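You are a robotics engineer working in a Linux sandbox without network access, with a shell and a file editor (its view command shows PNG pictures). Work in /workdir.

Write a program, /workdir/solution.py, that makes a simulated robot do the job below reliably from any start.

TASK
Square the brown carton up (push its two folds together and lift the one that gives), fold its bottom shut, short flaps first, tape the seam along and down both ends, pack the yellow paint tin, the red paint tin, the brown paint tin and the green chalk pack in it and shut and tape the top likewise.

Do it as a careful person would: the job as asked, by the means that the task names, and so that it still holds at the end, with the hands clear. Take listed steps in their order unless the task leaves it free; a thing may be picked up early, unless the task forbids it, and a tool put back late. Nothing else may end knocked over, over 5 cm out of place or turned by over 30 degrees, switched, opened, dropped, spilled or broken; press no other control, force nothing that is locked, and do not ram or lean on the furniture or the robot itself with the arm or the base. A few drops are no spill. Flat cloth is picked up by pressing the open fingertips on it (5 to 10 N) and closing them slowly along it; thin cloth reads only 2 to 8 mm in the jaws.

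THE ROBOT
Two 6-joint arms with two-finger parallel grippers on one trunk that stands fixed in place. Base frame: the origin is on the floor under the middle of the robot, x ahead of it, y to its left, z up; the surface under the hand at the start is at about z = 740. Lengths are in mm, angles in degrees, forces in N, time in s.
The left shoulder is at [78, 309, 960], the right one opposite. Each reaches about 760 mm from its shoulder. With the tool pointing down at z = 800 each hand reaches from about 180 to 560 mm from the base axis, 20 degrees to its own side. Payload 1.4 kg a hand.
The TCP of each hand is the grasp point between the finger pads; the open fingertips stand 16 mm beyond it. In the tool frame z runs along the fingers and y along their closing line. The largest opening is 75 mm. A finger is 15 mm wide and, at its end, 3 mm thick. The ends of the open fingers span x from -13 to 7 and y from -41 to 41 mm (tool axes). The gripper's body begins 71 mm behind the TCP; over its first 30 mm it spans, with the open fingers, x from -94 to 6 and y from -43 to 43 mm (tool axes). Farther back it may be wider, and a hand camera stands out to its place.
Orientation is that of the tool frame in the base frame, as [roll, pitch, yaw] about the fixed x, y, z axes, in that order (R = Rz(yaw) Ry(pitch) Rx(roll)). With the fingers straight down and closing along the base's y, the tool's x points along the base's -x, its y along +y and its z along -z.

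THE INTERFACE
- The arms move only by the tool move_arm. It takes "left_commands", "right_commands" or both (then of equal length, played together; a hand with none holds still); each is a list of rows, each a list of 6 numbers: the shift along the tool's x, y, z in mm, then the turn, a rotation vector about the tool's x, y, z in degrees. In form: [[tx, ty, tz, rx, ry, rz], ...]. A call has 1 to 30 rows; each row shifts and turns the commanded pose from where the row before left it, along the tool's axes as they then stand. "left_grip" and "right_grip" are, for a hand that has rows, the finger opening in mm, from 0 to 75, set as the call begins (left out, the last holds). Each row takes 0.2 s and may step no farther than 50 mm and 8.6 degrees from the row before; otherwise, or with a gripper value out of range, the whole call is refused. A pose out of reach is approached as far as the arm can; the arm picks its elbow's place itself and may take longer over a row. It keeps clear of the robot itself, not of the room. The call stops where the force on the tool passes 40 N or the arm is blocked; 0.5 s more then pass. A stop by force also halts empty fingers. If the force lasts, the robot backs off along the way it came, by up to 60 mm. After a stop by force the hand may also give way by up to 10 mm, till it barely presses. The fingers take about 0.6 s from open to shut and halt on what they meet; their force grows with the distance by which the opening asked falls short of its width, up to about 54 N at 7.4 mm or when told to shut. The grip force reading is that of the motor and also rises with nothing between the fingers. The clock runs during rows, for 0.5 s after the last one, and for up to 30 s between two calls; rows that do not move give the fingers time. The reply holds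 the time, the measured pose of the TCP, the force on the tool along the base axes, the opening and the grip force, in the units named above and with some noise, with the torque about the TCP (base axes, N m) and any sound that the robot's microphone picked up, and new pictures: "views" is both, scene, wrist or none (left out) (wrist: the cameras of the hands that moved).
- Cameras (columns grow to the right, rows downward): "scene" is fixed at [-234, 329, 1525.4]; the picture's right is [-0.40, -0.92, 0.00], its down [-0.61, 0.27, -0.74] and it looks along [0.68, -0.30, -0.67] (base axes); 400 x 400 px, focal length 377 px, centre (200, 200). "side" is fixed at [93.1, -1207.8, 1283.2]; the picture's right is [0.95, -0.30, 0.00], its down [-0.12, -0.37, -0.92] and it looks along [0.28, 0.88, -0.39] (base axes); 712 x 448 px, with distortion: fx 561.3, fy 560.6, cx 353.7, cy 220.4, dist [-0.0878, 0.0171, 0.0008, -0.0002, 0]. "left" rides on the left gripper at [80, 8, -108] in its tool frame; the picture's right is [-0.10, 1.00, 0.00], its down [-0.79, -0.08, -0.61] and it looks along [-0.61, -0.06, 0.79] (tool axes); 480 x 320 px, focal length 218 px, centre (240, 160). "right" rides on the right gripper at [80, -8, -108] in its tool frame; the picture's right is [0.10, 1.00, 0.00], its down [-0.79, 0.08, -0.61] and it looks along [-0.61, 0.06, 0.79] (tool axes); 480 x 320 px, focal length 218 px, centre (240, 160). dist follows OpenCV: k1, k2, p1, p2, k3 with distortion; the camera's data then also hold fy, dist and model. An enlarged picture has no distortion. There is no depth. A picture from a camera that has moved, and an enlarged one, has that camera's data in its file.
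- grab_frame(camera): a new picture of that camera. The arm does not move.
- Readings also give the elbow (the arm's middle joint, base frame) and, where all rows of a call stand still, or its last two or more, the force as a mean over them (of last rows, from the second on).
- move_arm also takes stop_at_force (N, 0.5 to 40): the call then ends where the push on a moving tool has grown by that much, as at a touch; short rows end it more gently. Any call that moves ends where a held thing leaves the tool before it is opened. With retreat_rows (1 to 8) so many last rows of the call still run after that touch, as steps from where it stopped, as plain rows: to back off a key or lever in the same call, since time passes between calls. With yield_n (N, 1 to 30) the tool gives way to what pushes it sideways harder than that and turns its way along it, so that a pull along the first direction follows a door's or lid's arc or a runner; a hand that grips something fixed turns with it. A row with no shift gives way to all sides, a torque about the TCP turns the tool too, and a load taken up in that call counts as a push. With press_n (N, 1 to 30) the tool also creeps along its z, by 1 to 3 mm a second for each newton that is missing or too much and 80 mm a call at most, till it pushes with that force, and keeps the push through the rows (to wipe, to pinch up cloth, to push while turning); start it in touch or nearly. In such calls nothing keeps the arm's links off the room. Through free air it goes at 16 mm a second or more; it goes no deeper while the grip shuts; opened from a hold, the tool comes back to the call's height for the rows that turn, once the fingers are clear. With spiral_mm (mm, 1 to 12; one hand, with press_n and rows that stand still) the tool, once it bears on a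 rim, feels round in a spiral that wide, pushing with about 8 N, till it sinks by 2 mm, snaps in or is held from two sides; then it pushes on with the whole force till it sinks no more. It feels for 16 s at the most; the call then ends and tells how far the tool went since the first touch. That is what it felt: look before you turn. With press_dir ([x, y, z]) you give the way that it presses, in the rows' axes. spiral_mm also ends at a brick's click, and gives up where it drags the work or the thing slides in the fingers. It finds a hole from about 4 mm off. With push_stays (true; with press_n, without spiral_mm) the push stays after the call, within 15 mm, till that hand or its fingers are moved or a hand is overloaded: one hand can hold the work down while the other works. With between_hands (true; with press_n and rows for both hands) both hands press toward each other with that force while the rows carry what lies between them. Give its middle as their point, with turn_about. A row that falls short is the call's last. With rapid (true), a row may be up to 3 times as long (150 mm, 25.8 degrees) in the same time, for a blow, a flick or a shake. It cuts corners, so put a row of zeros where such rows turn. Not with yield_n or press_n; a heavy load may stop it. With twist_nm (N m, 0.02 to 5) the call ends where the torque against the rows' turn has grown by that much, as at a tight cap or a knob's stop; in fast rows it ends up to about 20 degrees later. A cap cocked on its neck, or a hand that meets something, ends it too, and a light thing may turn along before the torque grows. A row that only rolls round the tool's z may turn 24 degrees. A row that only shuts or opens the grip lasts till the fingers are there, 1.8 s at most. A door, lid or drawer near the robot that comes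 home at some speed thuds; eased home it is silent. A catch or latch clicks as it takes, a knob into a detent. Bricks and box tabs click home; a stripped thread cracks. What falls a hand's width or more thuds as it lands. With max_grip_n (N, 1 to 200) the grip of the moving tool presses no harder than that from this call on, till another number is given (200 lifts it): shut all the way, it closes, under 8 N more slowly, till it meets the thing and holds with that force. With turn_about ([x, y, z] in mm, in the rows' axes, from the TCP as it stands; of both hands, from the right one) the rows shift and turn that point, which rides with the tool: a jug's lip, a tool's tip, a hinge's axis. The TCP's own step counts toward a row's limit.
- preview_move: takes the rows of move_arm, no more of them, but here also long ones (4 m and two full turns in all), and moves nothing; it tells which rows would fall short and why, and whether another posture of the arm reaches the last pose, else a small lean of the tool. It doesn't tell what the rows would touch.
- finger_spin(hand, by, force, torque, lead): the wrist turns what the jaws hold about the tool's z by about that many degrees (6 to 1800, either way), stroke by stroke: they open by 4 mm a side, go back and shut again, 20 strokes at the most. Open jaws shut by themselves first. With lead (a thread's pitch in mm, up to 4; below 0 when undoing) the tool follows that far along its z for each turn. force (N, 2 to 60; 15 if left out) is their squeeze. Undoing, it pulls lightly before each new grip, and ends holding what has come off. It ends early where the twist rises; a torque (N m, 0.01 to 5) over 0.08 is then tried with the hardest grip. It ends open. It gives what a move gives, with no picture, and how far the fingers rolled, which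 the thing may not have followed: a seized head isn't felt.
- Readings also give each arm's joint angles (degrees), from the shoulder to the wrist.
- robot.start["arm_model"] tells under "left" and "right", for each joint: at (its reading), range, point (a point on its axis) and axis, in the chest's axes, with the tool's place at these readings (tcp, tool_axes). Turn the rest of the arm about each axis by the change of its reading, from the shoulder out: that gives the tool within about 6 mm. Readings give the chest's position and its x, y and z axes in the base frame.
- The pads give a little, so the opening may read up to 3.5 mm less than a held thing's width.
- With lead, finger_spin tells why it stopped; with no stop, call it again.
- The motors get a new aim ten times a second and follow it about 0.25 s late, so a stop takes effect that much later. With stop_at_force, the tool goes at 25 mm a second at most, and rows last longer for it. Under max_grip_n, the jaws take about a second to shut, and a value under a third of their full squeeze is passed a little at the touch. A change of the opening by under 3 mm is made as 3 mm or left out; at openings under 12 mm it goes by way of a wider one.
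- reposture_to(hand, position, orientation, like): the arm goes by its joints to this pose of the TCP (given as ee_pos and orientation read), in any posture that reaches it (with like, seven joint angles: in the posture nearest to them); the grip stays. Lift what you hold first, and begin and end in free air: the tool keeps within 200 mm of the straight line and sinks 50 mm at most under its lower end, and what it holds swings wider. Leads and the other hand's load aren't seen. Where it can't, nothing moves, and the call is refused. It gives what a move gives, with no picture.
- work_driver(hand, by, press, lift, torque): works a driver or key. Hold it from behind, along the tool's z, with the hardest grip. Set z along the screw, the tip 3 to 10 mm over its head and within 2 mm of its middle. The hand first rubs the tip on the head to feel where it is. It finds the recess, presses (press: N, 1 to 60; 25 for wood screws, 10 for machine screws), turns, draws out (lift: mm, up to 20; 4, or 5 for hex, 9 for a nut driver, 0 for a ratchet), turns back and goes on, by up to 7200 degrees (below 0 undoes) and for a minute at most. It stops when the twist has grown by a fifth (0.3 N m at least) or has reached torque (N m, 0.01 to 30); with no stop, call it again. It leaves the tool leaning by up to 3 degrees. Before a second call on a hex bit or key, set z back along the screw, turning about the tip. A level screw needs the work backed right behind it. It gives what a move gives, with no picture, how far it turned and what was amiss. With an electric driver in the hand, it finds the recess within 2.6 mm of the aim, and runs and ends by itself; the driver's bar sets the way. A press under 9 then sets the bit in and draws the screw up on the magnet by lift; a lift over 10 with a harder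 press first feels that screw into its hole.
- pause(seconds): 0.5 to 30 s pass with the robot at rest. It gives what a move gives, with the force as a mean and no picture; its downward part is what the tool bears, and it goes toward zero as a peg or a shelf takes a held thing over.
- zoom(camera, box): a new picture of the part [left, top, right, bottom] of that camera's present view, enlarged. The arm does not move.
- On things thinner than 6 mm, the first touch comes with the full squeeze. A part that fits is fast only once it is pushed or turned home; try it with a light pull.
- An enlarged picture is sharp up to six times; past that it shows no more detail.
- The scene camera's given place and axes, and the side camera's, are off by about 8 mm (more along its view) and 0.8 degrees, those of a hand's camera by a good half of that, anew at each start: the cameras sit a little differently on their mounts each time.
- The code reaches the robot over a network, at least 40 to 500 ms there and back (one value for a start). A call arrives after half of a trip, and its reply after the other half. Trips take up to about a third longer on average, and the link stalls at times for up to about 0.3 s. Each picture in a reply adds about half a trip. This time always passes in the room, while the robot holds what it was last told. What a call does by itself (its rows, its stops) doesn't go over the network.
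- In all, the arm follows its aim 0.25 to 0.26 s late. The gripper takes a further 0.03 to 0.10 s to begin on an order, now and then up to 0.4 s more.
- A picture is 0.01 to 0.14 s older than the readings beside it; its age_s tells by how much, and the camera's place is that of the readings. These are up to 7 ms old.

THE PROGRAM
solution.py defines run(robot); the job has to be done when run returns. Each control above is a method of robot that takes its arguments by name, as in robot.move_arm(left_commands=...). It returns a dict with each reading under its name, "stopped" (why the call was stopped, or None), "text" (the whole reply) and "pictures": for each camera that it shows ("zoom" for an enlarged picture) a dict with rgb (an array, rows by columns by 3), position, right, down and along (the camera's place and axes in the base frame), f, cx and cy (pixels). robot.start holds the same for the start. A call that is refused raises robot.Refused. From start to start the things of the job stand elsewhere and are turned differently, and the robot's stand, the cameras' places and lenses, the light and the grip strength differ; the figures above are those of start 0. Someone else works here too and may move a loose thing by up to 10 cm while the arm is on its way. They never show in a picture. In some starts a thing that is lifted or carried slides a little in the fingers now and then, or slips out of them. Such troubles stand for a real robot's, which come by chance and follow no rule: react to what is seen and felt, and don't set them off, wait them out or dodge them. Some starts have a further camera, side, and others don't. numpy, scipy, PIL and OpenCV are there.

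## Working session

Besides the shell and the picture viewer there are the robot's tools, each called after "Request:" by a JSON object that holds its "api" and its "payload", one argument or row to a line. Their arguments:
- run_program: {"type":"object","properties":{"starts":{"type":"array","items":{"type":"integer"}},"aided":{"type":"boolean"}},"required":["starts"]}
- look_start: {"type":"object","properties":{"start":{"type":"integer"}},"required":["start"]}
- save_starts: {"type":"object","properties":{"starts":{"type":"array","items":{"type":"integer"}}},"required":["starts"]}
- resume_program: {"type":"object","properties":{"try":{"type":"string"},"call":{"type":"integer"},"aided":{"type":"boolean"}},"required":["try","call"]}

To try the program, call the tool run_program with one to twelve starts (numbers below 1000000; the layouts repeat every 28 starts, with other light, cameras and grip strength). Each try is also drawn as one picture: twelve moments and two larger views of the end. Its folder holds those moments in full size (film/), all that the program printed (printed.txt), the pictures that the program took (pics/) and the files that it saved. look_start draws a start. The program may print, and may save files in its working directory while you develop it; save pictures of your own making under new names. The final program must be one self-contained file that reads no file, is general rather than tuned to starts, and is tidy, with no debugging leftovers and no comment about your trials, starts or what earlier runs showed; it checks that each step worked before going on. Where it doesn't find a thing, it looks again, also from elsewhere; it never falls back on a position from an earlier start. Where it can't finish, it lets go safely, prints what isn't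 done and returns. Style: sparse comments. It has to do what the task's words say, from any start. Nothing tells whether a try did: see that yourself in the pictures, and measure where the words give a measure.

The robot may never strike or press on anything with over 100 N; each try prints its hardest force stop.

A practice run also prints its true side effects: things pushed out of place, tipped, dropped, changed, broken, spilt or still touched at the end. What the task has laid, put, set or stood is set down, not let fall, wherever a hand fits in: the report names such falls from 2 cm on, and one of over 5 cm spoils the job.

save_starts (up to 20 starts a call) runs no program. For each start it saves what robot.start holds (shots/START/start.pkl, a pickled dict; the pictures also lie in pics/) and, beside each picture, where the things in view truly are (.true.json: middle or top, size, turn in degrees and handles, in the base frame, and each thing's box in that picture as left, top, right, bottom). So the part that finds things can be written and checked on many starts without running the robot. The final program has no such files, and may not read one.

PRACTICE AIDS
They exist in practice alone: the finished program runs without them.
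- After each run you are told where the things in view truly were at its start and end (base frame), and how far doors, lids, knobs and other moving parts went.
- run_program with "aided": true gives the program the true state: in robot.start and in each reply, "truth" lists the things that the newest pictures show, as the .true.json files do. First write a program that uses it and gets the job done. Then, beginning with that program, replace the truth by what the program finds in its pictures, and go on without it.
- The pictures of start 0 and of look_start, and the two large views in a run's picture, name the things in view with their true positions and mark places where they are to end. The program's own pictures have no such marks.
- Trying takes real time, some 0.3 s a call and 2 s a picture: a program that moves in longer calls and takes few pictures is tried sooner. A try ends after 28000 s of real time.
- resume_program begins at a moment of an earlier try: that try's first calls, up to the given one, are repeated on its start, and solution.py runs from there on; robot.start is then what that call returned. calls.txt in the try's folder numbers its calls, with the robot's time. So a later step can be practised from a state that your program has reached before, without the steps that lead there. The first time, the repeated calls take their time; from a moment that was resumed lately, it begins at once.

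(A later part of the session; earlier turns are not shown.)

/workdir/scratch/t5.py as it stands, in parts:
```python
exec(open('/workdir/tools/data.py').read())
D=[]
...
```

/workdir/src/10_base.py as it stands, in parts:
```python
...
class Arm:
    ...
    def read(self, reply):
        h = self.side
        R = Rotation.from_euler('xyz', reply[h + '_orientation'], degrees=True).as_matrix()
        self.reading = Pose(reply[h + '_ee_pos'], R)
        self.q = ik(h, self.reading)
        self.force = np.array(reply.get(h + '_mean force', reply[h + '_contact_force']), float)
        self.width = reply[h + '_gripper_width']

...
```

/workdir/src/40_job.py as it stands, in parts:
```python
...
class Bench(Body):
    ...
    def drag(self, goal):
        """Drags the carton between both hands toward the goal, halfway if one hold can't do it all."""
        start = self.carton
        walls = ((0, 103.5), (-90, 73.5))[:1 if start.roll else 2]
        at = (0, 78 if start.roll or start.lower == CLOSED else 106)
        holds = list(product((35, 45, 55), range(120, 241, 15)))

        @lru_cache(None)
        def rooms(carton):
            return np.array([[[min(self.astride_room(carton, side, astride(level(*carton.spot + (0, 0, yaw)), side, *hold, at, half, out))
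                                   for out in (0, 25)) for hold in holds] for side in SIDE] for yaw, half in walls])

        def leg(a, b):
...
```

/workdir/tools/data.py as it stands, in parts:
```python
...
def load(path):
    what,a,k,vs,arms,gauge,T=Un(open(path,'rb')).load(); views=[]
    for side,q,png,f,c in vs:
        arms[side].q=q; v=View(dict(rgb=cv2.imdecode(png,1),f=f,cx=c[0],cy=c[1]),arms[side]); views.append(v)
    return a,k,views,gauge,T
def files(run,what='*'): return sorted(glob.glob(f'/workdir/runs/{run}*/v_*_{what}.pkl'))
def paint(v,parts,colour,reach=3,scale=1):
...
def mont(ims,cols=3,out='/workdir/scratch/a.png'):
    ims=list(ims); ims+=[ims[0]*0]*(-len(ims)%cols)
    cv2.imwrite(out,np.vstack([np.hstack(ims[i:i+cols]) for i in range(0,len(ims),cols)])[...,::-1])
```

```bash
cd /workdir; grep -A1 -h " drag " runs/109_start{0,5,9,10,20}/log.txt | grep -v "^--" | sed -e 's/| true.*//' | cut -c1-130 | paste - - | awk '{$1=$1};1' | cut -c1-200 | awk '!s[$3 $4 $5]++' | head -60
```

```text
442 drag [388.4 22.1 -94. ] [ 435. -210. -85.] (0 103.50) ((55 210) (55 150)) [17.1 18.3] 458 look [431 -212 -83.2 r0 s87 U-1,75,-5,74 L0,1,-1,0] 0.94
501 drag [ 431.8 -208.5 -84. ] [366.8 -30. -48. ] (0 103.50) ((45 210) (45 135)) [10.7 14.6] 518 look [367 -32 -48.5 r0 s89 U39,75,38,72 L6,2,-1,-0] 0.78
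518 drag [366.5 -31.8 -48.5] [ 400. -150. -40.] (-90 73.50) ((55 135) (45 240)) [16.5 14.5] 519 TRAVEL AGAIN left [ 0.9 -2.6 3.2 -4.6 0.9 3.4]
884 drag [ 397.7 -159.5 -31.3] [360. -30. -48.] (-90 73.50) ((55 135) (45 225)) [18.4 14.2] 901 look [361 -33 -49.0 r0 s89 U90,90,90,90 L2,1,-1,-1] 0.82
901 drag [360.6 -33.3 -49. ] [400. 120. -90.] (0 103.50) ((45 210) (45 120)) [ 9.6 12.4] 917 look [400 113 -95.3 r0 s91 U90,90,90,90 L1,3,-1,1] 0.63
923 drag [400.7 113.7 -96. ] [400. 120. -90.] (0 103.50) ((55 150) (55 210)) [21.1 19.2] 942 look [394 117 -95.4 r0 s92 U90,90,90,90 L-0,4,-1,1] 0.58
948 drag [395. 118.2 -96.5] [400. 120. -90.] (0 103.50) ((55 150) (55 210)) [20.9 18.8] 949 TRAVEL AGAIN left [ 1.5 0.5 1. -4.1 -0.1 2.8]
993 drag [337.1 114.1 -93.1] [430. -30. -96.] (0 103.50) ((55 195) (55 210)) [18.1 17.7] 1010 look [434 -32 -95.7 r90 s90 U90,90,90,90 L0,-2,-1,4] 0.87
1027 drag [423.2 -32.1 -95.1] [358.2 -30. -48. ] (0 103.50) ((45 210) (45 135)) [10.4 14.4] 1043 look [360 -29 -46.1 r0 s90 U0,0,2,3 L90,90,90,90] 0.92
1043 drag [359.8 -28.5 -46.1] [385. 40. -42.] (-90 73.50) ((45 135) (45 225)) [17.5 13.8] 1060 look [384 42 -41.4 r0 s90 U1,-1,2,4 L90,90,90,90] 0.81
1195 drag [384.7 41.5 -41.7] [365. -30. -48.] (-90 73.50) ((55 135) (45 225)) [18.4 13.1] 1213 look [362 -24 -40.5 r0 s90 U1,-0,2,4 L90,90,90,90] 0.92
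1213 drag [361.5 -24.4 -40.5] [405. 0. -96.] (0 103.50) ((45 195) (45 135)) [ 7.8 13.9] 1229 look [402 1 -97.8 r0 s91 U1,2,-1,3 L90,90,90,90] 0.79
1290 drag [ 401.3 0.8 -101.2] [400. -80. -56.] (0 103.50) ((55 195) (45 135)) [18.8 13.6] 1307 look [374 84 -92.1 r0 s91 U-3,75,4,74 L90,90,90,90] 0.82
1307 drag [374.1 83.9 -92.1] [ 465. -270. -79.] (0 103.50) ((55 195) (45 135)) [18.8 13.1] 1324 look [479 78 -103.6 r0 s90 U1,75,-0,74 L90,90,90,90] 0.80
1324 drag [ 479.4 78.2 -103.6] [389.4 -30. -56. ] (0 103.50) ((45 180) (55 135)) [10. 17.7] 1340 look [392 134 -71.0 r0 s92 U-4,75,4,74 L90,90,90,90] 0.80
1340 drag [391.8 134.3 -71. ] [ 465. -270. -79.] (0 103.50) ((55 210) (45 135)) [17.5 12.6] 1358 look [503 141 -87.3 r0 s94 U-5,75,1,74 L90,90,90,90] 0.30
1364 drag [ 518.2 123.6 -132.8] [428.2 -80. -56. ] (0 103.50) ((35 120) (45 120)) [ 0.6 12.2] 1385 look [408 -94 -61.9 r0 s90 U1,75,1,74 L90,90,90,90] 0.82
1385 drag [408.2 -94.1 -61.9] [ 465. -270. -79.] (0 103.50) ((55 210) (45 135)) [19.7 13.3] 1401 look [491 -52 -107.4 r0 s90 U-1,75,-1,74 L90,90,90,90] 0.90
1411 drag [ 492.8 -53. -108.1] [402.8 -30. -48. ] (0 103.50) ((35 165) (45 120)) [ 1.3 13. ] 1428 look [437 -55 -74.7 r0 s91 U-2,76,-2,75 L90,90,90,90] 0.79
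1428 drag [436.8 -55.4 -74.7] [ 465. -270. -79.] (0 103.50) ((55 210) (45 135)) [18.9 13.3] 1446 look [523 111 -119.5 r0 s91 U-1,76,-1,75 L90,90,90,90] 0.77
1446 drag [ 523.2 110.8 -119.5] [433.2 70. -48. ] (0 103.50) ((35 120) (45 120)) [ 2.9 11.9] 1463 look [465 12 -75.5 r0 s93 U2,76,-3,75 L90,90,90,90] 0.73
1469 drag [467.8 12.5 -73.9] [ 465. -270. -79.] (0 103.50) ((55 210) (45 135)) [17.9 13.3] 1485 look [522 94 -95.8 r0 s90 U2,77,-2,75 L90,90,90,90] 0.85
1485 drag [521.9 93.7 -95.8] [431.9 70. -48. ] (0 103.50) ((45 180) (45 120)) [ 7.9 14.4] 1502 look [474 74 -67.6 r0 s92 U-0,77,1,75 L90,90,90,90] 0.68
1508 drag [476.4 75.6 -65.9] [386.4 20. -48. ] (0 103.50) ((45 225) (45 120)) [13.1 15.3] 1524 look [426 57 -59.5 r0 s91 U-3,78,3,75 L90,90,90,90] 0.78
1541 drag [426.8 59.5 -57.9] [375. 20. -48.] (0 103.50) ((45 240) (55 135)) [12.9 17.7] 1557 look [426 63 -64.5 r0 s91 U-3,80,4,74 L90,90,90,90] 0.78
1557 drag [425.5 62.7 -64.5] [375. 20. -48.] (0 103.50) ((45 240) (55 135)) [12.5 17.7] 1573 look [406 53 -56.9 r0 s91 U0,80,4,74 L90,90,90,90] 0.68
1579 drag [406.7 55.3 -55.7] [375. 20. -48.] (0 103.50) ((45 240) (55 135)) [12.4 17.7] 1595 look [399 52 -58.7 r0 s91 U-0,82,3,74 L90,90,90,90] 0.75
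1595 drag [399.2 52.2 -58.7] [375. 20. -48.] (0 103.50) ((45 240) (55 135)) [13.2 17.7] 1611 look [410 53 -65.7 r0 s91 U-2,82,4,74 L90,90,90,90] 0.70
1617 drag [411.5 54.7 -64.6] [375. 20. -48.] (0 103.50) ((45 240) (55 135)) [12. 17.7] 1633 look [415 59 -70.5 r0 s91 U-3,83,4,74 L90,90,90,90] 0.76
1633 drag [415. 58.6 -70.5] [375. 20. -48.] (0 103.50) ((45 240) (55 135)) [12.4 17.7] 1649 look [384 79 -68.0 r0 s92 U-2,83,4,73 L90,90,90,90] 0.73
1671 drag [384.8 79.7 -67.3] [ 465. -270. -79.] (0 103.50) ((55 210) (45 135)) [17.5 13.3] 1688 look [479 -47 -113.5 r0 s90 U0,84,-2,74 L90,90,90,90] 0.94
1688 drag [ 479.3 -47. -113.5] [389.3 20. -56. ] (0 103.50) ((35 165) (55 150)) [ 0.7 20.9] 1706 look [493 -175 -106.8 r0 s91 U1,84,-1,74 L90,90,90,90] 0.95
1706 drag [ 492.7 -174.9 -106.8] [ 465. -270. -79.] (0 103.50) ((55 120) (45 135)) [10.9 13.3] 1723 look [457 -212 -78.5 r0 s90 U1,84,-0,74 L90,90,90,90] 0.86
1723 drag [ 456.8 -212.2 -78.5] [ 465. -270. -79.] (0 103.50) ((55 195) (45 135)) [20.2 13.3] 1740 look [461 -221 -83.3 r0 s90 U1,84,0,75 L90,90,90,90] 0.84
1790 drag [ 458.5 -220.9 -82.9] [368.5 -30. -40. ] (0 103.50) ((45 195) (45 120)) [ 9.5 13.6] 1808 look [464 -72 -85.3 r0 s91 U28,85,28,75 L90,90,90,90] 0.83
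1808 drag [464.3 -72.3 -85.3] [374.3 -80. -48. ] (0 103.50) ((45 210) (45 135)) [11.9 14.9] 1809 TRAVEL AGAIN left [ 0.2 -2.2 4.9 -3.2 0.5 0.2]
1826 drag [415.2 -72.9 -62.7] [355. -30. -48.] (0 103.50) ((45 225) (45 135)) [13.3 17.1] 1843 look [401 -47 -71.5 r0 s90 U30,86,29,75 L90,90,90,90] 0.89
1843 drag [401. -47.4 -71.5] [355. -30. -48.] (0 103.50) ((45 225) (45 135)) [13.1 16. ] 1860 look [399 -46 -72.6 r0 s91 U31,87,30,75 L90,90,90,90] 0.84
1860 drag [398.8 -46.1 -72.6] [355. -30. -48.] (0 103.50) ((45 225) (45 135)) [13. 15.8] 1877 look [392 -38 -72.4 r0 s90 U31,87,30,75 L90,90,90,90] 0.89
1877 drag [391.9 -37.7 -72.4] [355. -30. -48.] (0 103.50) ((45 225) (45 135)) [13.2 15.9] 1894 look [391 -36 -72.6 r0 s90 U30,87,30,75 L90,90,90,90] 0.84
1905 drag [390. -36.3 -72.8] [355. -30. -48.] (0 103.50) ((45 225) (45 135)) [12.8 15.5] 1922 look [390 -37 -72.2 r0 s91 U31,88,30,75 L90,90,90,90] 0.85
1922 drag [389.7 -36.8 -72.2] [355. -30. -48.] (0 103.50) ((45 225) (45 135)) [13.1 15.8] 1940 look [388 -35 -71.7 r0 s90 U31,88,30,75 L90,90,90,90] 0.85
1940 drag [387.6 -34.7 -71.7] [355. -30. -48.] (0 103.50) ((45 225) (45 135)) [13.2 16. ] 1957 look [382 -27 -71.9 r0 s91 U30,88,30,74 L90,90,90,90] 0.86
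1957 drag [382.5 -26.7 -71.9] [355. -30. -48.] (0 103.50) ((45 225) (45 135)) [12.6 15.3] 1974 look [379 -24 -71.9 r0 s91 U30,88,30,74 L90,90,90,90] 0.81
1974 drag [379.4 -24.2 -71.9] [355. -30. -48.] (0 103.50) ((45 225) (45 135)) [12.3 15. ] 1991 look [375 -19 -71.8 r0 s91 U31,88,30,74 L90,90,90,90] 0.85
1991 drag [374.8 -19.3 -71.8] [355. -30. -48.] (0 103.50) ((45 225) (45 135)) [13. 15.6] 2007 look [371 -14 -71.5 r0 s91 U30,88,31,73 L90,90,90,90] 0.82
2023 drag [372. -13. -71.2] [355. -30. -48.] (0 103.50) ((45 225) (45 135)) [12.2 14.8] 2039 look [362 -3 -72.4 r0 s91 U30,88,31,75 L90,90,90,90] 0.77
2039 drag [362.3 -2.6 -72.4] [380. 20. -48.] (0 103.50) ((45 240) (55 135)) [13.3 16.7] 2055 look [367 0 -64.8 r0 s91 U32,88,25,78 L90,90,90,90] 0.72
2061 drag [367.6 1.4 -64.4] [445. 120. -16.] (-90 73.50) ((35 135) (45 180)) [9.4 7.2] 2078 look [444 108 -19.0 r0 s88 U34,88,29,81 L90,90,90,90] 0.73
2084 drag [447.4 109. -18.3] [445. 120. -16.] (-90 73.50) ((55 150) (55 225)) [23.8 20.9] 2101 look [443 113 -14.5 r0 s88 U32,88,32,83 L90,90,90,90] 0.75
320 drag [388.5 22.1 -91.2] [ 480. -120. -85.] (0 103.50) ((55 210) (55 165)) [15.7 16.2] 336 look [479 -123 -82.8 r0 s87 U0,75,-6,74 L-0,1,-0,-0] 0.98
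386 drag [ 484.4 -121.6 -83. ] [444.4 -30. -48. ] (0 103.50) ((55 210) (45 120)) [15.7 12.1] 402 look [439 -37 -43.5 r0 s87 U40,78,41,77 L0,0,-0,-1] 0.98
402 drag [439.4 -37.3 -43.5] [460. -60. -28.] (-90 73.50) ((45 135) (55 210)) [16.5 20.9] 421 look [462 -60 -28.1 r0 s87 U39,77,42,82 L1,1,-0,-2] 0.92
654 drag [462.2 -68. -25.7] [422.2 -30. -48. ] (-90 73.50) ((45 135) (55 210)) [16.3 16. ] 671 look [425 -28 -50.4 r0 s89 U90,90,90,90 L0,2,-0,-1] 1.02
671 drag [424.5 -28. -50.4] [430. 0. -90.] (0 103.50) ((55 210) (45 120)) [16.9 14.2] 687 look [430 0 -91.1 r0 s90 U90,90,90,90 L-0,1,-0,0] 0.98
703 drag [409.1 0.7 -91.5] [430. 0. -90.] (0 103.50) ((55 195) (55 210)) [22.2 22.2] 719 look [434 2 -90.4 r90 s90 U90,90,90,90 L-0,1,-1,2] 0.94
735 drag [429.1 1.6 -91. ] [400. 10. -42.] (0 103.50) ((45 210) (45 135)) [13.2 14.6] 752 look [403 11 -41.7 r0 s90 U2,1,1,2 L90,90,90,90] 0.99
868 drag [402.4 10.9 -41.5] [405. 0. -96.] (0 103.50) ((45 195) (45 135)) [ 9.3 14.7] 886 look [402 1 -95.4 r0 s90 U3,1,2,1 L90,90,90,90] 0.97
949 drag [399.2 1.9 -95.6] [ 495. -120. -85.] (0 103.50) ((55 195) (55 165)) [21. 21.7] 965 look [496 -119 -83.6 r0 s90 U0,75,2,74 L90,90,90,90] 0.96
1012 drag [ 500.1 -117.7 -83.6] [465. -30. -48.] (0 103.50) ((55 210) (45 120)) [20.4 9.3] 1029 look [469 -30 -48.4 r0 s90 U40,79,41,72 L90,90,90,90] 0.96
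```

```bash
cd /workdir; sed -i 's/78 if start.roll or start.lower == CLOSED else 106/78 if start.roll or min(start.lower) > 80 else 106/' src/40_job.py; sed 's/^\([0-9]*\) roll /\1 /' runs/109_start0/log.txt | awk '$1>=535 && $1<=646' | cut -c1-150; echo;  sed 's/^\([0-9]*\) roll /\1 /' runs/109_start5/log.txt | awk '$1>=421 && $1<=532' | cut -c1-150
```

```text
536 look [394 -149 -34.1 r0 s89 U39,75,40,76 L3,2,-1,-0] 0.90 | true [ 393.1 -148.3  861. ] y-34.4 t90 s89 kb=39 fb=39 lb=87 rb=87
536 station taping_room [ 400 -150  -40] 10.00 10
538 close gun [ 396.7 -587.2   44.6  741.7] [ 392.  -586.7   43.7  740.3] 0.64 0.94 true [ 396.6 -584.9  769. ] 42.00 0
540 close gun [ 392.  -586.7   43.7  740.3] [ 394.9 -583.5   44.   740.4] 0.62 0.91 true [ 396.6 -584.9  769. ] 42.00 0
549 inhand 0.97
558 inhand before
571 [-171.8    0.     7. ] [-1.6 -3.5 -0.6  0. ] [0. 0. 0.] 
572 [-161.8    0.     7. ] [ 0.9 -0.5 -1.9  0.8] [-3.5  0.3 -0. ] rip
573 [-151.8    0.     7. ] [ 0.4 -0.2 -0.5  0.9] [-3.9  1.2 -0. ] 
574 [-141.8    0.     7. ] [-0.6 -0.5 -0.3  0.9] [-4.1  1.5 -0. ] 
575 [-133.8    0.     7. ] [ 0.8 -0.8 -0.6  0.9] [-4.7  1.6 -0. ] 
576 [-130.     0.     1.5] [-1.4  1.3 -0.7  0.9] [-5.4  1.9 -0. ] 
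577 [-120.     0.     1.5] [-3.1 -3.3  0.5  0.8] [-5.4  2.2 -0. ] 
578 [-110.     0.     1.5] [-2.  -2.9  1.7  0.6] [-5.4  2.  -0. ] 
579 [-100.     0.     1.5] [-4.9 -3.2 -0.6  0.4] [-5.4  1.2 -0. ] 
580 [-88.    0.    1.5] [-0.3 -3.3 -1.1  0. ] [-5.4  1.5 -0. ] 
581 [-88.   0.   7.] [ 0.8 -0.4 -0.1 -0. ] [-5.4  2.  -0. ] 
582 [-76.   0.   7.] [10.7  0.1  0.4  0.1] [-5.4  2.1 -0.4] 
583 [-63.   0.   7.] [ 4.1  0.2 -0.   0.9] [-5.4  1.8 -0.3] 
584 [-50.   0.   7.] [-7.1  0.5 -1.1  1.2] [-5.4  1.8 -0.1] 
585 [-35.   0.   7.] [0.9 0.1 0.2 0.7] [-5.4  2.4  0.4] 
588 [-20.    6.7   7. ] [-2.6 -0.1 -0.3  0.7] [-5.4  2.3  0.5] 
589   heard snap
589 [-5.  13.3  7. ] [ 2.1 -0.6 -0.   0.5] [-5.4  2.5  0.4] snap
590 [10. 20.  7.] [-2.6 -0.2  0.2  0.7] [-5.4  2.5 -0.3] 
591 [25.  26.7  7. ] [ 0.5 -0.2 -1.4  0.5] [-5.4  2.4 -0.5] 
592 [40.  33.3  7. ] [-0.4 -0.  -0.3  0.5] [-5.4  3.1 -0.7] 
593 [55. 40.  7.] [ 1.1 -0.2  0.3  0.5] [-5.4  3.2 -0.8] 
594 [70.  46.7  7. ] [ 1.9 -0.6  0.4  0.6] [-5.4  3.1 -0.9] 
595 [82. 52.  7.] [ 2.  -1.2  0.2  0.7] [-5.4  2.9 -1.6] 
603 [90.  55.7  7. ] [ 1.8 -0.6 -0.5  0.9] [-5.4  2.8 -2.8] 
604 [95.  58.   1.5] [-12.3  -5.6   4.1   1. ] [-5.4  3.1 -3.4] 
605 [105.   58.    1.5] [-1.7 -4.9 -3.8  0.1] [-5.4  1.  -3.4] 
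606 [115.   58.    1.5] [ 5.1 -6.  -5.4 -0.1] [-5.4  2.9 -3.4] 
607 [125.   58.    1.5] [ 6.6 -6.9 -2.6  0.3] [-5.4  5.6 -3.4] 
608 [137.   58.    1.5] [ 3.6 -5.9  1.7  0.9] [-5.4  6.9 -3.4] 
609 [137.   58.    1.5] [ 1.3 -5.8  1.   1.2] [-6.3  6.  -3.4] 
610 [137.  58.   6.] [ 2.4 -9.5 -1.2  1.3] [-6.3  5.5  0. ] 
611 [146.  58.   6.] [ 0.7 -0.2  7.4  1.4] [ 3.2  6.1 -0. ] 
612 [155.  58.   6.] [-1.8  0.2  3.4  1.5] [ 3.4  2.4 -0. ] 
613 [164.  58.   6.] [-0.1 -0.2  1.9  1.4] [ 3.2  0.7 -0. ] 
614 [171.8  58.    6. ] [0.5 0.4 0.  1.4] [ 3.4 -0.2 -0. ] 
615 [171.8  52.    5. ] [-0.2 -0.  -0.4  1.4] [ 3.  -0.2 -0. ] 
616 [171.8  46.    5. ] [-0.6  0.2  0.6  1.4] [ 3. -0. -0.] 
617 [171.8  40.    5. ] [-0.4  1.4  1.4  1.3] [ 2.8 -0.3 -0. ] 
618 [171.8  34.    5. ] [1.8 3.1 2.2 1.3] [ 1.4 -1.  -0. ] 
619 [171.8  28.    5. ] [4.1 2.7 2.4 1.4] [-1.7 -2.1 -0. ] 
623 inhand after
636 close gun [ 394.9 -583.5   44.   740.4] [ 396.8 -581.4   43.4  740.6] 0.62 0.93 true [ 401.6 -579.8  769. ] 42.00 0
643 look [393 -158 -32.1 r0 s90 U47,78,53,79 L3,2,-1,-0] 0.91 | true [ 393.2 -157.8  861. ] y-32.4 t90 s90 kb=53 fb=47 lb=87 rb=87
646 tape (1.00 None 0.00) [393 -158 -32.1 r0 s90 U47,78,53,79 L3,2,-1,-0] ((0.04 0.14) (0.50 0.85) (0.01 0.01))
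646 TROUBLE the tape does not lie along the seam and down both ends tape

421 look [462 -60 -28.1 r0 s87 U39,77,42,82 L1,1,-0,-2] 0.92 | true [458.1 -59.3 861. ] y-27.3 t90 s87 kb=40 fb=40 lb=88 rb=88
421 station taping_room [460 -60 -28] 10.00 10
423 close gun [ 377.4 -552.9   50.   741.9] [ 376.7 -552.4   50.1  741.2] 0.62 0.94 true [ 383.1 -550.   769. ] 49.00 0
425 close gun [ 376.7 -552.4   50.1  741.2] [ 378.8 -549.3   50.5  741.4] 0.62 0.91 true [ 383.1 -550.   769. ] 49.00 0
434 inhand 0.97
443 inhand before
457 [-171.8    0.     7. ] [-1.2 -4.5  0.3  0. ] [0. 0. 0.] 
458 [-161.8    0.     7. ] [ 1.1 -1.1 -0.1  0.8] [-4.5 -0.2 -0. ] 
459 [-151.8    0.     7. ] [-0.4  0.5 -0.8  0.9] [-5.7 -0.1 -0. ] 
460 [-141.8    0.     7. ] [ 0.7 -0.1 -0.7  0.9] [-5.2  0.3 -0. ] 
461 [-133.8    0.     7. ] [ 0.2 -0.5 -0.4  0.9] [-5.3  0.6 -0. ] 
462 [-130.     0.     1.5] [-5.8 -0.5  1.4  0.9] [-5.8  0.8 -0. ] 
463 [-120.     0.     1.5] [-4.9 -1.7  0.1  0.5] [-5.8  0.1 -0. ] 
464 [-110.     0.     1.5] [-1.2 -0.7  1.8  0.1] [-5.8  0.1 -0. ] 
465 [-100.     0.     1.5] [ 3.6  0.1  0.4 -0. ] [-5.8 -0.9 -0. ] 
466 [-88.    0.    1.5] [-4.4 -0.5  0.   0.3] [-5.8 -1.1 -0. ] 
467 [-88.   0.   7.] [-0.3  2.3  2.6 -0.1] [-5.8 -1.1 -0. ] 
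468 [-76.   0.   7.] [ 8.6  0.4  1.5 -0.1] [-5.8 -2.4  2.3] 
469 [-63.   0.   7.] [ 6.8  0.1 -0.5  0.6] [-5.8 -3.1  2.7] 
470 [-50.   0.   7.] [-4.1 -0.1 -1.6  1.1] [-5.8 -2.8  2.8] 
471 [-35.   0.   7.] [-0.6  0.2 -0.6  0.8] [-5.8 -2.1  2.8] 
474 [-20.    6.7   7. ] [-4.6 -0.  -0.6  0.7] [-5.8 -1.8  3. ] 
475 [-5.  13.3  7. ] [-1.3 -0.4 -0.4  0.4] [-5.8 -1.5  3. ] 
476 [10. 20.  7.] [ 0.6  0.1 -1.7  0.3] [-5.8 -1.3  2.7] 
477 [25.  26.7  7. ] [-1.9 -0.3 -2.2  0.3] [-5.8 -0.4  2.7] 
478 [40.  33.3  7. ] [-0.2 -0.1 -1.7  0.2] [-5.8  0.7  2.4] 
479 [55. 40.  7.] [-0.6 -0.3 -1.1  0.2] [-5.8  1.6  2.3] 
480 [70.  46.7  7. ] [ 0.8 -0.8 -2.1  0.1] [-5.8  2.1  2. ] 
481 [82. 52.  7.] [ 1.  -0.6 -0.4  0.2] [-5.8  3.2  1.2] 
489 [90.  55.7  7. ] [ 0.3 -0.3 -0.7  0.2] [-5.8  3.3  0.6] 
490 [95.  58.   1.5] [-13.   -5.7   2.5   0.3] [-5.8  3.7  0.3] 
491 [105.   58.    1.5] [ 1.1 -5.8 -5.9 -0.8] [-5.8  2.5  0.3] 
492 [115.   58.    1.5] [ 2.4 -5.6 -4.3 -0.7] [-5.8  5.4  0.3] 
493 [125.   58.    1.5] [ 8.9 -4.1  0.9 -0.5] [-5.8  7.6  0.3] 
494 [137.   58.    1.5] [ 8.6 -2.9  5.3  0.2] [-5.8  7.1  0.3] 
495 [137.   58.    1.5] [ 0.8 -3.1  0.5  0.9] [-8.   4.5  0.3] 
496 [137.  58.   6.] [ 1.6 -8.  -3.9  1. ] [-8.   4.2  0. ] 
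497 [146.  58.   6.] [ 0.2 -1.8  1.9  1.1] [ 0.1  6.2 -0. ] 
498 [155.  58.   6.] [0.4 0.3 3.4 1.1] [ 1.9  5.2 -0. ] 
499 [164.  58.   6.] [0.2 0.3 2.6 1.2] [ 1.6  3.5 -0. ] 
500 [171.8  58.    6. ] [-0.3  0.4  1.7  1.2] [ 1.3  2.2 -0. ] 
501 [171.8  52.    5. ] [-2.6 -0.5 -0.9  1.2] [ 1.   1.4 -0. ] 
502 [171.8  46.    5. ] [-1.4 -0.4 -0.6  0.9] [ 1.5  1.8 -0. ] 
503 [171.8  40.    5. ] [-0.8  0.7  0.8  0.8] [ 1.9  2.1 -0. ] 
504 [171.8  34.    5. ] [1.2 2.3 1.9 0.8] [ 1.2  1.7 -0. ] 
505 [171.8  28.    5. ] [3.1 2.2 3.1 0.9] [-1.1  0.8 -0. ] 
509 inhand after
522 close gun [ 378.8 -549.3   50.5  741.4] [ 383.4 -547.3   49.9  741.7] 0.62 0.93 true [ 389.  -544.9  769. ] 49.00 0
529 look [463 -68 -25.9 r0 s89 U90,90,90,90 L1,2,0,-1] 0.90 | true [458.7 -68.3 861. ] y-25.3 t90 s90 kb=53 fb=53 lb=87 rb=87
532 tape (1.00 0.00 0.00) [463 -68 -25.9 r0 s89 U90,90,90,90 L1,2,0,-1] ((0.03 0.13) (1.34 2.01) (0.01 0.02) (0.03 0.04))
532 TROUBLE the tape does not lie along the seam and down both ends tape
```

```bash
cd /workdir; for s in 0 5 7 9 10 20; do echo "--- $s: $(grep -E ' roll ' runs/109_start$s/log.txt | awk '{l=$NF; if ($0 ~ /-171.8/) printf "\n%s:",$1; printf "%s", (l=="rip"?"r":($0~/snap/?"S":"."))}')"; done;  for s in 1 2 4 7 8 0; do echo "--- 108 $s: $(grep -E ' roll ' runs/108_start$s/log.txt | awk '{l=$NF; if ($0 ~ /-171.8/) printf "\n%s:",$1; printf "%s", (l=="rip"?"r":($0~/snap/?"S":"."))}')"; done
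cat > scratch/t6.py <<'EOF'
exec(open('/workdir/tools/data.py').read())
ims=[]
for f in sys.argv[1:]:
    a,k,views,gauge,T=load(glob.glob('/workdir/runs/'+f+'*.pkl')[0])
    for v in views:
        im=np.uint8(v.rgb).copy(); cv2.putText(im,f[4:],(5,15),0,0.5,(255,0,0),1); ims.append(im)
mont(ims,4)
EOF
python3 scratch/t6.py 109_start5/v_0434 109_start5/v_0443 109_start5/v_0509 109_start0/v_0549 109_start0/v_0558 109_start0/v_0623 109_start5/v_0532 109_start0/v_0646
```

```text
--- 0: 
571:.r..............S.......................
691:........................................
813:r.rr......r.rrrr.rrrrr.r.....r.r.r..S
2158:r.rr......r..rrr.rrrrrr......r.r.r..S
--- 5: 
457:........................................
581:rr.r......r.rr.r.rrrrrr.......r.r.r..S
1119:rr.r......r.rr..rrrrrrr.......r.r.rr
--- 7: 
463:r.r.r.....r..rrr.rrrr.rr.....r..rr..S
--- 9: 
468:r.r.r.....r.rrr.rrrrrr.r......r..r...S
985:rr.r......r..rrrrrrrr.rr.....
1085:rr.r......r.rrr.rrrrr.
--- 10: 
471:r.rr.......r.rrrrrrrrrr.r.....r.r.r..S
990:rr.r......r.rrrrrrrrrr.r.....r.r.r..S
--- 20: 
496:rr.r......r.rrrrrrrrrr.r......r...r.S
994:rr.r......r..rrrrrrrr.rr.....rr..rr
--- 108 1: 
627:rr.r......r.rrr.rrrrrrr......r
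740:r.r.r.....rr.rrrrrrrrr.r.....r
858:rr.r......r.rr.rrrrrrr.......r....r.S
1382:rr.r.......r.rrrrrrrrrr.......r.r.r..S
--- 108 2: 
478:r.r.rr......rr.rrrrrrr.......r..rr..S
1023:rr.r......r.rrrrrrrrr.rr.....r.r.r..S
--- 108 4: 
462:r.rr......r.rrrrrrrrrr.r.....r
577:rr.r......r.rr.r.rrrrrr......r
686:rr.r.......r.r.rrrrrrrrr......r
800:rr.r......r.r.rrrrrrrr........r....r.S
1336:rr.r......r.rrrrrrrrrr.r.....r.r.r..S
--- 108 7: 
621:rr.r......r.rrrr.rrrrr.r.....r..rr..S
741:r.rr......r.rrrrrrrrrrr......r
859:r.rr......rr.rrrr.rrrrr......r
992:rr.r......r.rrrrrrrrrrr......r..rr..S
--- 108 8: 
548:r.rr.......r.rr.rrrrrrr.r.....r..r...S
1039:rr.r......r.rrrrrrrr.rrr.....r.r.rr
--- 108 0: 
576:rr.r........r..rrr.rrrrrr......r.r.r..S
```

View /workdir/scratch/a.png

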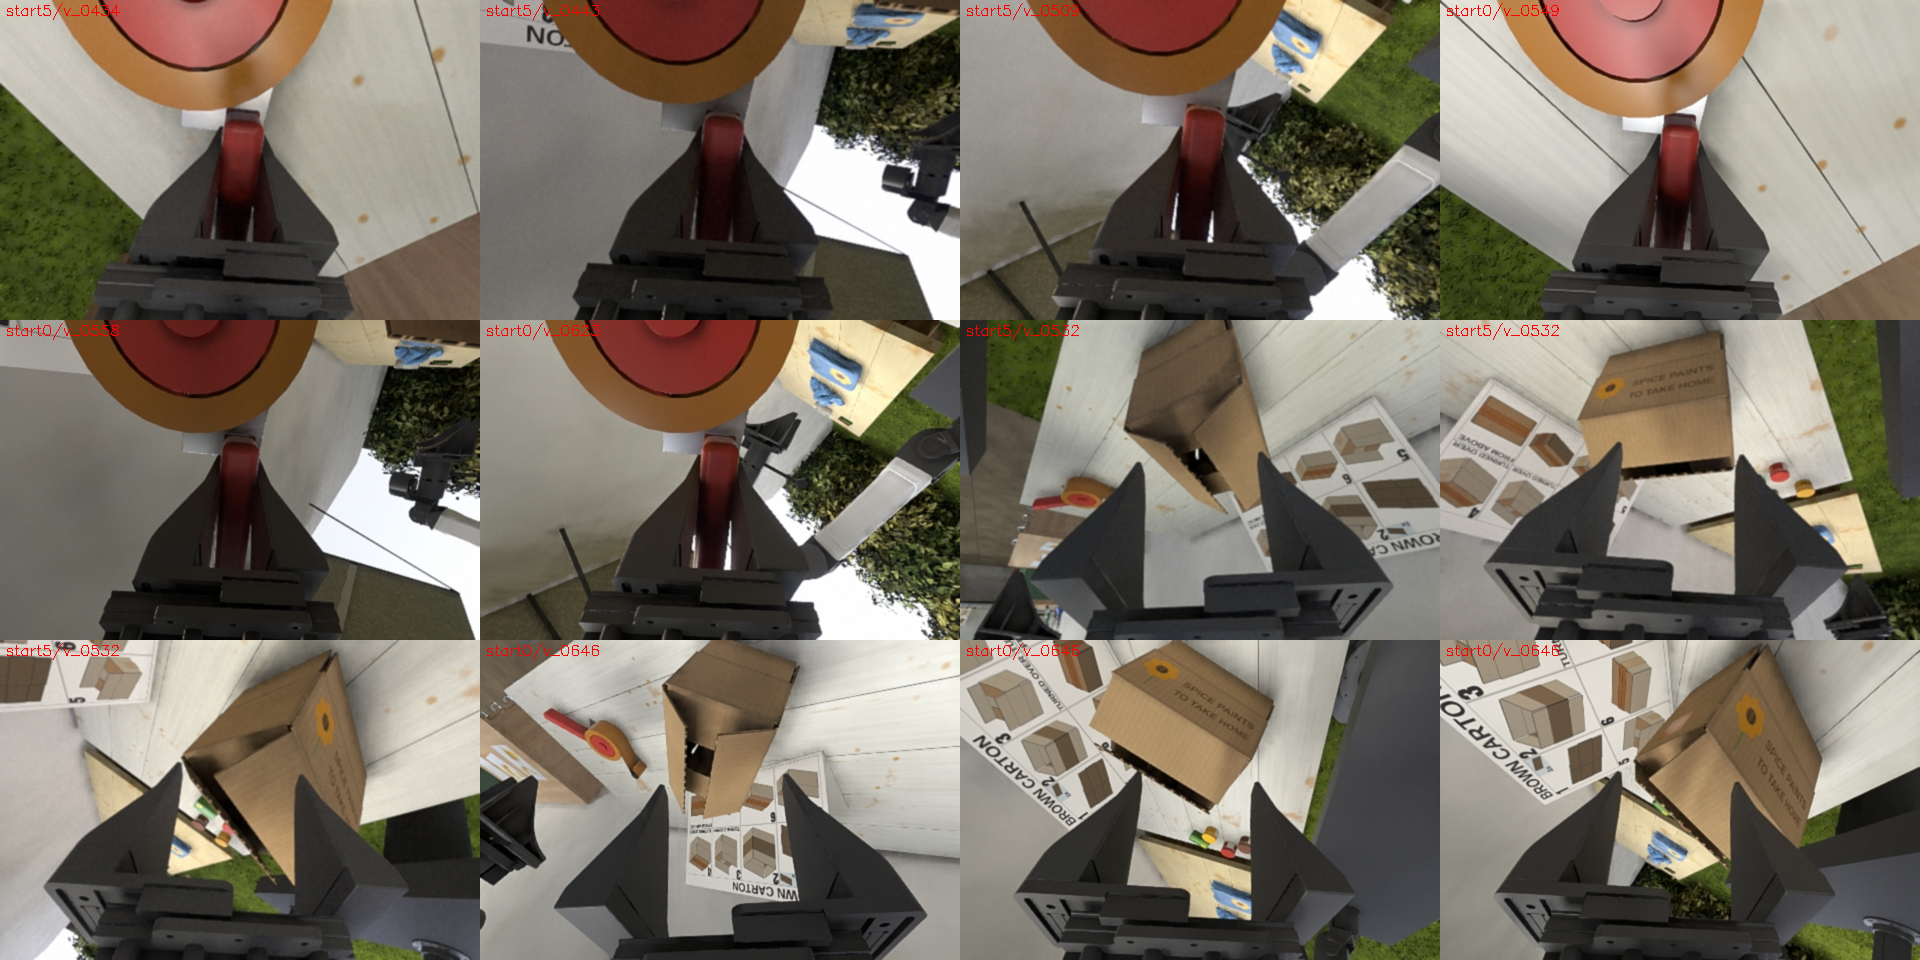

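```bash
cd /workdir; f(){ echo "--- $1 $2"; awk -v a=$2 '$1>=a-2 && $1<=a+3 && $2=="r"' runs/$1/trace.txt | cut -c1-150;  awk -v a=$2 '$1>=a && $1<=a+3' runs/$1/log.txt | grep roll | cut -c1-100; }; f 109_start5 457; f 109_start5 581; f 109_start0 571; f 109_start0 691; f 109_start0 813; f 109_start20 496; grep -n -i "tape\|gun" runs/109_start5/printed.txt | head
```

```text
--- 109_start5 457
455 r tip [ 610.7 -123.3 1045.7] err [ 0.9 -1.8 -0.7] rot [-0.   0.3 -0.5] F [0. 0. 0.] [ 4.4  0.9 -3.2] w 21.8
456 r tip [ 610.  -121.1 1046. ] err [ 0.3  0.4 -0.3] rot [-0.2 -0.1 -0.1] F [0. 0. 0.] [ 3.6  0.  -4. ] w 21.8
457 r tip [ 597.6 -115.1 1047.3] err [-2.5  1.3  0.9] rot [0.6 0.4 0.9] F [-6.2  3.3 -0. ] [14.  -4.4 -2.7] w 21.8
458 r tip [ 596.6 -114.4 1054.9] err [ 0.6 -0.1 -1.5] rot [ 0.1  0.5 -0.5] F [-6.2  3.3  0.8] [10.9 -3.7 -7.5] w 21.8
459 r tip [ 596.4 -114.9 1066.5] err [ 1.4 -1.1  0.1] rot [-0.   0.4 -0.6] F [-6.2  3.3  0.9] [11.6 -4.4 -4.5] w 21.8
460 r tip [ 596.7 -114.7 1075.3] err [ 1.1 -1.  -1.1] rot [-0.   0.5 -0.5] F [-6.2  3.3  0.9] [ 6.1 -4.  -7.5] w 21.8
457 roll [-171.8    0.     7. ] [-1.2 -4.5  0.3  0. ] [0. 0. 0.] 
458 roll [-161.8    0.     7. ] [ 1.1 -1.1 -0.1  0.8] [-4.5 -0.2 -0. ] 
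459 roll [-151.8    0.     7. ] [-0.4  0.5 -0.8  0.9] [-5.7 -0.1 -0. ] 
460 roll [-141.8    0.     7. ] [ 0.7 -0.1 -0.7  0.9] [-5.2  0.3 -0. ] 
--- 109_start5 581
579 r tip [ 612.8 -121.7 1049.9] err [0.1 1.6 3.5] rot [ 0.1 -0.7  0.3] F [0. 0. 0.] [-7.7 -0.1 -5.1] w 21.8
580 r tip [ 613.2 -124.9 1048.9] err [ 0.5 -1.5  2.5] rot [ 0.  -0.5 -0. ] F [0. 0. 0.] [-1.  -0.3 -1.8] w 21.8
581 r tip [ 601.8 -119.1 1041.4] err [-0.9 -0.5 -5. ] rot [0.6 1.  0.6] F [-6.3  3.  -0. ] [14.6 -5.3 -2.5] w 21.8
582 r tip [ 600.7 -116.2 1051. ] err [ 1.4  0.3 -5.4] rot [0.2 0.3 0.4] F [-6.3  3.   0.8] [14.3 -5.  -5.7] w 21.8
583 r tip [ 600.3 -116.2 1064. ] err [ 1.3  0.8 -2.4] rot [0.2 0.2 0.4] F [-6.3  3.   1.2] [  0.4  -3.8 -10. ] w 21.8
584 r tip [ 600.  -116.8 1076.1] err [ 1.2  0.8 -0.3] rot [0.1 0.1 0.3] F [-6.3  3.   1.4] [ 5.6 -2.2 -9.3] w 21.8
581 roll [-171.8    0.     7. ] [ 4.2 -4.1 -0.9  0. ] [0. 0. 0.] rip
582 roll [-161.8    0.     7. ] [ 5.2 -0.   1.1  0.8] [-4.1  0.4 -0. ] rip
583 roll [-151.8    0.     7. ] [2.2 0.1 1.2 1.2] [-4.1 -0.1 -0. ] 
584 roll [-141.8    0.     7. ] [0.2 0.2 0.4 1.4] [-4.  -0.7 -0. ] rip
--- 109_start0 571
569 r tip [ 533.8 -226.4 1047.6] err [-0.1 -1.2  1.2] rot [ 0.2 -0.1  0.2] F [0. 0. 0.] [ 5.  -2.3 -2.7] w 21.9
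570 r tip [ 534.2 -225.4 1046. ] err [ 0.3 -0.2 -0.4] rot [-0.1 -0.1 -0.1] F [0. 0. 0.] [ 4.1 -1.7 -2.3] w 21.9
571 r tip [ 523.7 -219.5 1047.5] err [-1.1 -0.5  1. ] rot [0.6 0.7 0.1] F [-5.8  3.9 -0. ] [10.3 -6.9 -1.8] w 21.9
572 r tip [ 522.2 -218.5 1055.2] err [ 0.1 -1.6 -1.2] rot [-0.1  0.6 -0.5] F [-5.8  3.9  0.8] [ 2.5 -4.7 -8.6] w 21.9
573 r tip [ 522.7 -216.9 1065.7] err [ 0.4 -1.1 -0.7] rot [-0.2  0.5 -0.6] F [-5.8  3.9  0.9] [ 5.6 -5.  -6.4] w 21.9
574 r tip [ 522.3 -216.9 1076.7] err [ 0.1 -1.4  0.2] rot [-0.1  0.5 -0.7] F [-5.8  3.9  0.9] [ 8.9 -6.5 -5.2] w 21.9
571 roll [-171.8    0.     7. ] [-1.6 -3.5 -0.6  0. ] [0. 0. 0.] 
572 roll [-161.8    0.     7. ] [ 0.9 -0.5 -1.9  0.8] [-3.5  0.3 -0. ] rip
573 roll [-151.8    0.     7. ] [ 0.4 -0.2 -0.5  0.9] [-3.9  1.2 -0. ] 
574 roll [-141.8    0.     7. ] [-0.6 -0.5 -0.3  0.9] [-4.1  1.5 -0. ] 
--- 109_start0 691
689 r tip [ 535.4 -227.6 1050. ] err [-1.   1.7  3.6] rot [ 0.4 -0.3  0.5] F [0. 0. 0.] [ 5.8 -3.4 -3.5] w 21.9
690 r tip [ 536.5 -228.6 1046.5] err [0.  0.7 0.1] rot [-0.1 -0.  -0. ] F [0. 0. 0.] [ 3.5 -2.1 -1. ] w 21.9
691 r tip [ 525.4 -223.7 1047.7] err [-1.7 -0.3  1.2] rot [ 0.8  0.4 -0.2] F [-5.9  3.7 -0. ] [ 3.9 -2.7 -4.3] w 21.9
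692 r tip [ 524.7 -222.5 1056.7] err [ 0.9 -0.9  0.3] rot [ 0.1  0.7 -0.6] F [-5.9  3.7  0.8] [ 5.7 -4.2 -7.5] w 21.9
693 r tip [ 524.9 -222.7 1064.7] err [ 1.6 -2.2 -1.8] rot [ 0.1  0.8 -0.5] F [-5.9  3.7  0.7] [ 6.2 -4.9 -8.3] w 21.9
694 r tip [ 522.7 -222.3 1076.4] err [-0.7 -2.4 -0. ] rot [-0.   0.5 -0.6] F [-5.9  3.7  0.8] [ 5.7 -4.1 -6.9] w 21.9
691 roll [-171.8    0.     7. ] [-1.6 -3.8  0.3  0. ] [0. 0. 0.] 
692 roll [-161.8    0.     7. ] [-0.8 -1.  -1.1  0.8] [-3.8 -0.2 -0. ] 
693 roll [-151.8    0.     7. ] [ 1.1 -0.1 -1.2  0.7] [-4.8  0.4 -0. ] 
694 roll [-141.8    0.     7. ] [-0.4 -0.9 -2.   0.8] [-5.  1. -0.] 
--- 109_start0 813
811 r tip [ 540.9 -229.8 1047.1] err [-0.4  0.6  0.7] rot [ 0.  -0.   0.1] F [0. 0. 0.] [ 6.  -2.7 -2.2] w 21.9
812 r tip [ 541.1 -229.7 1046.5] err [-0.2  0.6  0.1] rot [ 0.  -0.   0.1] F [0. 0. 0.] [ 3.7 -3.  -3.3] w 21.9
813 r tip [ 528.6 -223.7 1047.8] err [-3.2  1.1  1.3] rot [0.9 0.3 0.4] F [-6.   3.6 -0. ] [11.3 -6.8 -2.9] w 21.9
814 r tip [ 528.2 -221.8 1053.6] err [ 1.5  0.5 -2.8] rot [ 0.1  0.5 -0.2] F [-6.   3.6  0.8] [ 8.5 -3.1 -6.5] w 21.9
815 r tip [ 527.9 -221.8 1066. ] err [ 1.8  0.5 -0.5] rot [ 0.2  0.1 -0.2] F [-6.   3.6  1. ] [10.1 -6.3 -6.5] w 21.9
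816 r tip [ 527.2 -221.8 1077. ] err [0.8 1.2 0.5] rot [ 0.2  0.1 -0.2] F [-6.   3.6  1. ] [ 0.8 -1.  -8.4] w 21.9
813 roll [-171.8    0.     7. ] [-1.7 -5.6  1.   0. ] [0. 0. 0.] rip
814 roll [-161.8    0.     7. ] [ 2.5 -0.5  0.5  0.8] [-5.6 -0.5 -0. ] 
815 roll [-151.8    0.     7. ] [0.4 0.6 1.  1. ] [-6.2 -0.8 -0. ] rip
816 roll [-141.8    0.     7. ] [-0.6 -0.4  0.6  1. ] [-5.6 -1.3 -0. ] rip
--- 109_start20 496
494 r tip [ 617.  -105.8 1051. ] err [0.7 0.8 4.6] rot [ 0.  -0.7  0.1] F [0. 0. 0.] [ 4.1  0.4 -1.6] w 21.8
495 r tip [ 617.8 -108.7 1051.3] err [ 1.4 -2.1  4.9] rot [ 0.  -0.6 -0.2] F [0. 0. 0.] [11.5 -0.4 -1. ] w 21.8
496 r tip [ 605.1 -102.1 1049.5] err [-1.   0.5  3.1] rot [0.9 0.7 0.7] F [-6.5  2.6 -0. ] [ 2.7 -3.  -7. ] w 21.8
497 r tip [ 603.2 -102.4 1058.3] err [ 1.1 -0.6  1.8] rot [0.4 0.4 0.1] F [-6.5  2.6  0.8] [10.4 -2.5 -6.4] w 21.8
498 r tip [ 603.1 -102.3 1069.6] err [ 1.3 -0.7  3.2] rot [ 0.3  0.4 -0. ] F [-6.5  2.6  0.6] [ 4.1 -2.7 -7.8] w 21.8
499 r tip [ 602.5 -102.5 1081.3] err [ 0.6 -1.   4.9] rot [ 0.1  0.4 -0.3] F [-6.5  2.6  0.4] [ 2.1 -2.4 -7. ] w 21.8
496 roll [-171.8    0.     7. ] [-3.6 -4.1  1.4  0. ] [0. 0. 0.] rip
497 roll [-161.8    0.     7. ] [-2.1 -0.4 -0.1  0.8] [-4.1 -0.7 -0. ] rip
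498 roll [-151.8    0.     7. ] [-3.5  0.1 -0.2  0.6] [-4.4 -0.6 -0. ] 
499 roll [-141.8    0.     7. ] [-5.1 -0.3 -1.1  0.4] [-4.4 -0.5 -0. ] rip
```

```bash
cd /workdir; cat > scratch/t7.py <<'EOF'
exec(open('/workdir/tools/data.py').read())
ims=[]
for f in sys.argv[1:]:
    a,k,views,gauge,T=load(glob.glob('/workdir/runs/'+f+'*.pkl')[0])
    for v in views:
        im=cv2.resize(np.uint8(v.rgb)[0:260,60:420],None,fx=1.3,fy=1.3); cv2.putText(im,f[4:],(5,15),0,0.5,(255,255,255),1); ims.append(im)
mont(ims,4)
EOF
ls runs/109_start{0,5}/v_*inhand*; python3 scratch/t7.py 109_start5/v_0443 109_start5/v_056[0-9]_inh 109_start0/v_0558 109_start0/v_067[0-9]_inh  109_start0/v_080[0-9]_inh 109_start0/v_214[0-9]_inh 109_start20/v_048[0-9]_inh 109_start10/v_045[0-9]_inh
```

```text
runs/109_start0/v_0051_inhand.pkl
runs/109_start0/v_0549_inhand.pkl
runs/109_start0/v_0558_inhand.pkl
runs/109_start0/v_0623_inhand.pkl
runs/109_start0/v_0670_inhand.pkl
runs/109_start0/v_0678_inhand.pkl
runs/109_start0/v_0743_inhand.pkl
runs/109_start0/v_0789_inhand.pkl
runs/109_start0/v_0798_inhand.pkl
runs/109_start0/v_0862_inhand.pkl
runs/109_start0/v_2114_inhand.pkl
runs/109_start0/v_2132_inhand.pkl
runs/109_start0/v_2141_inhand.pkl
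runs/109_start0/v_2207_inhand.pkl
runs/109_start0/v_2239_inhand.pkl
runs/109_start5/v_0051_inhand.pkl
runs/109_start5/v_0434_inhand.pkl
runs/109_start5/v_0443_inhand.pkl
runs/109_start5/v_0509_inhand.pkl
runs/109_start5/v_0555_inhand.pkl
runs/109_start5/v_0564_inhand.pkl
runs/109_start5/v_0631_inhand.pkl
runs/109_start5/v_1093_inhand.pkl
runs/109_start5/v_1102_inhand.pkl
runs/109_start5/v_1167_inhand.pkl
runs/109_start5/v_1203_inhand.pklTraceback (most recent call last):
  File "/workdir/scratch/t7.py", line 4, in <module>
    a,k,views,gauge,T=load(glob.glob('/workdir/runs/'+f+'*.pkl')[0])
                           ~~~~~~~~~~~~~~~~~~~~~~~~~~~~~~~~~~~~~^^^
IndexError: list index out of range
```

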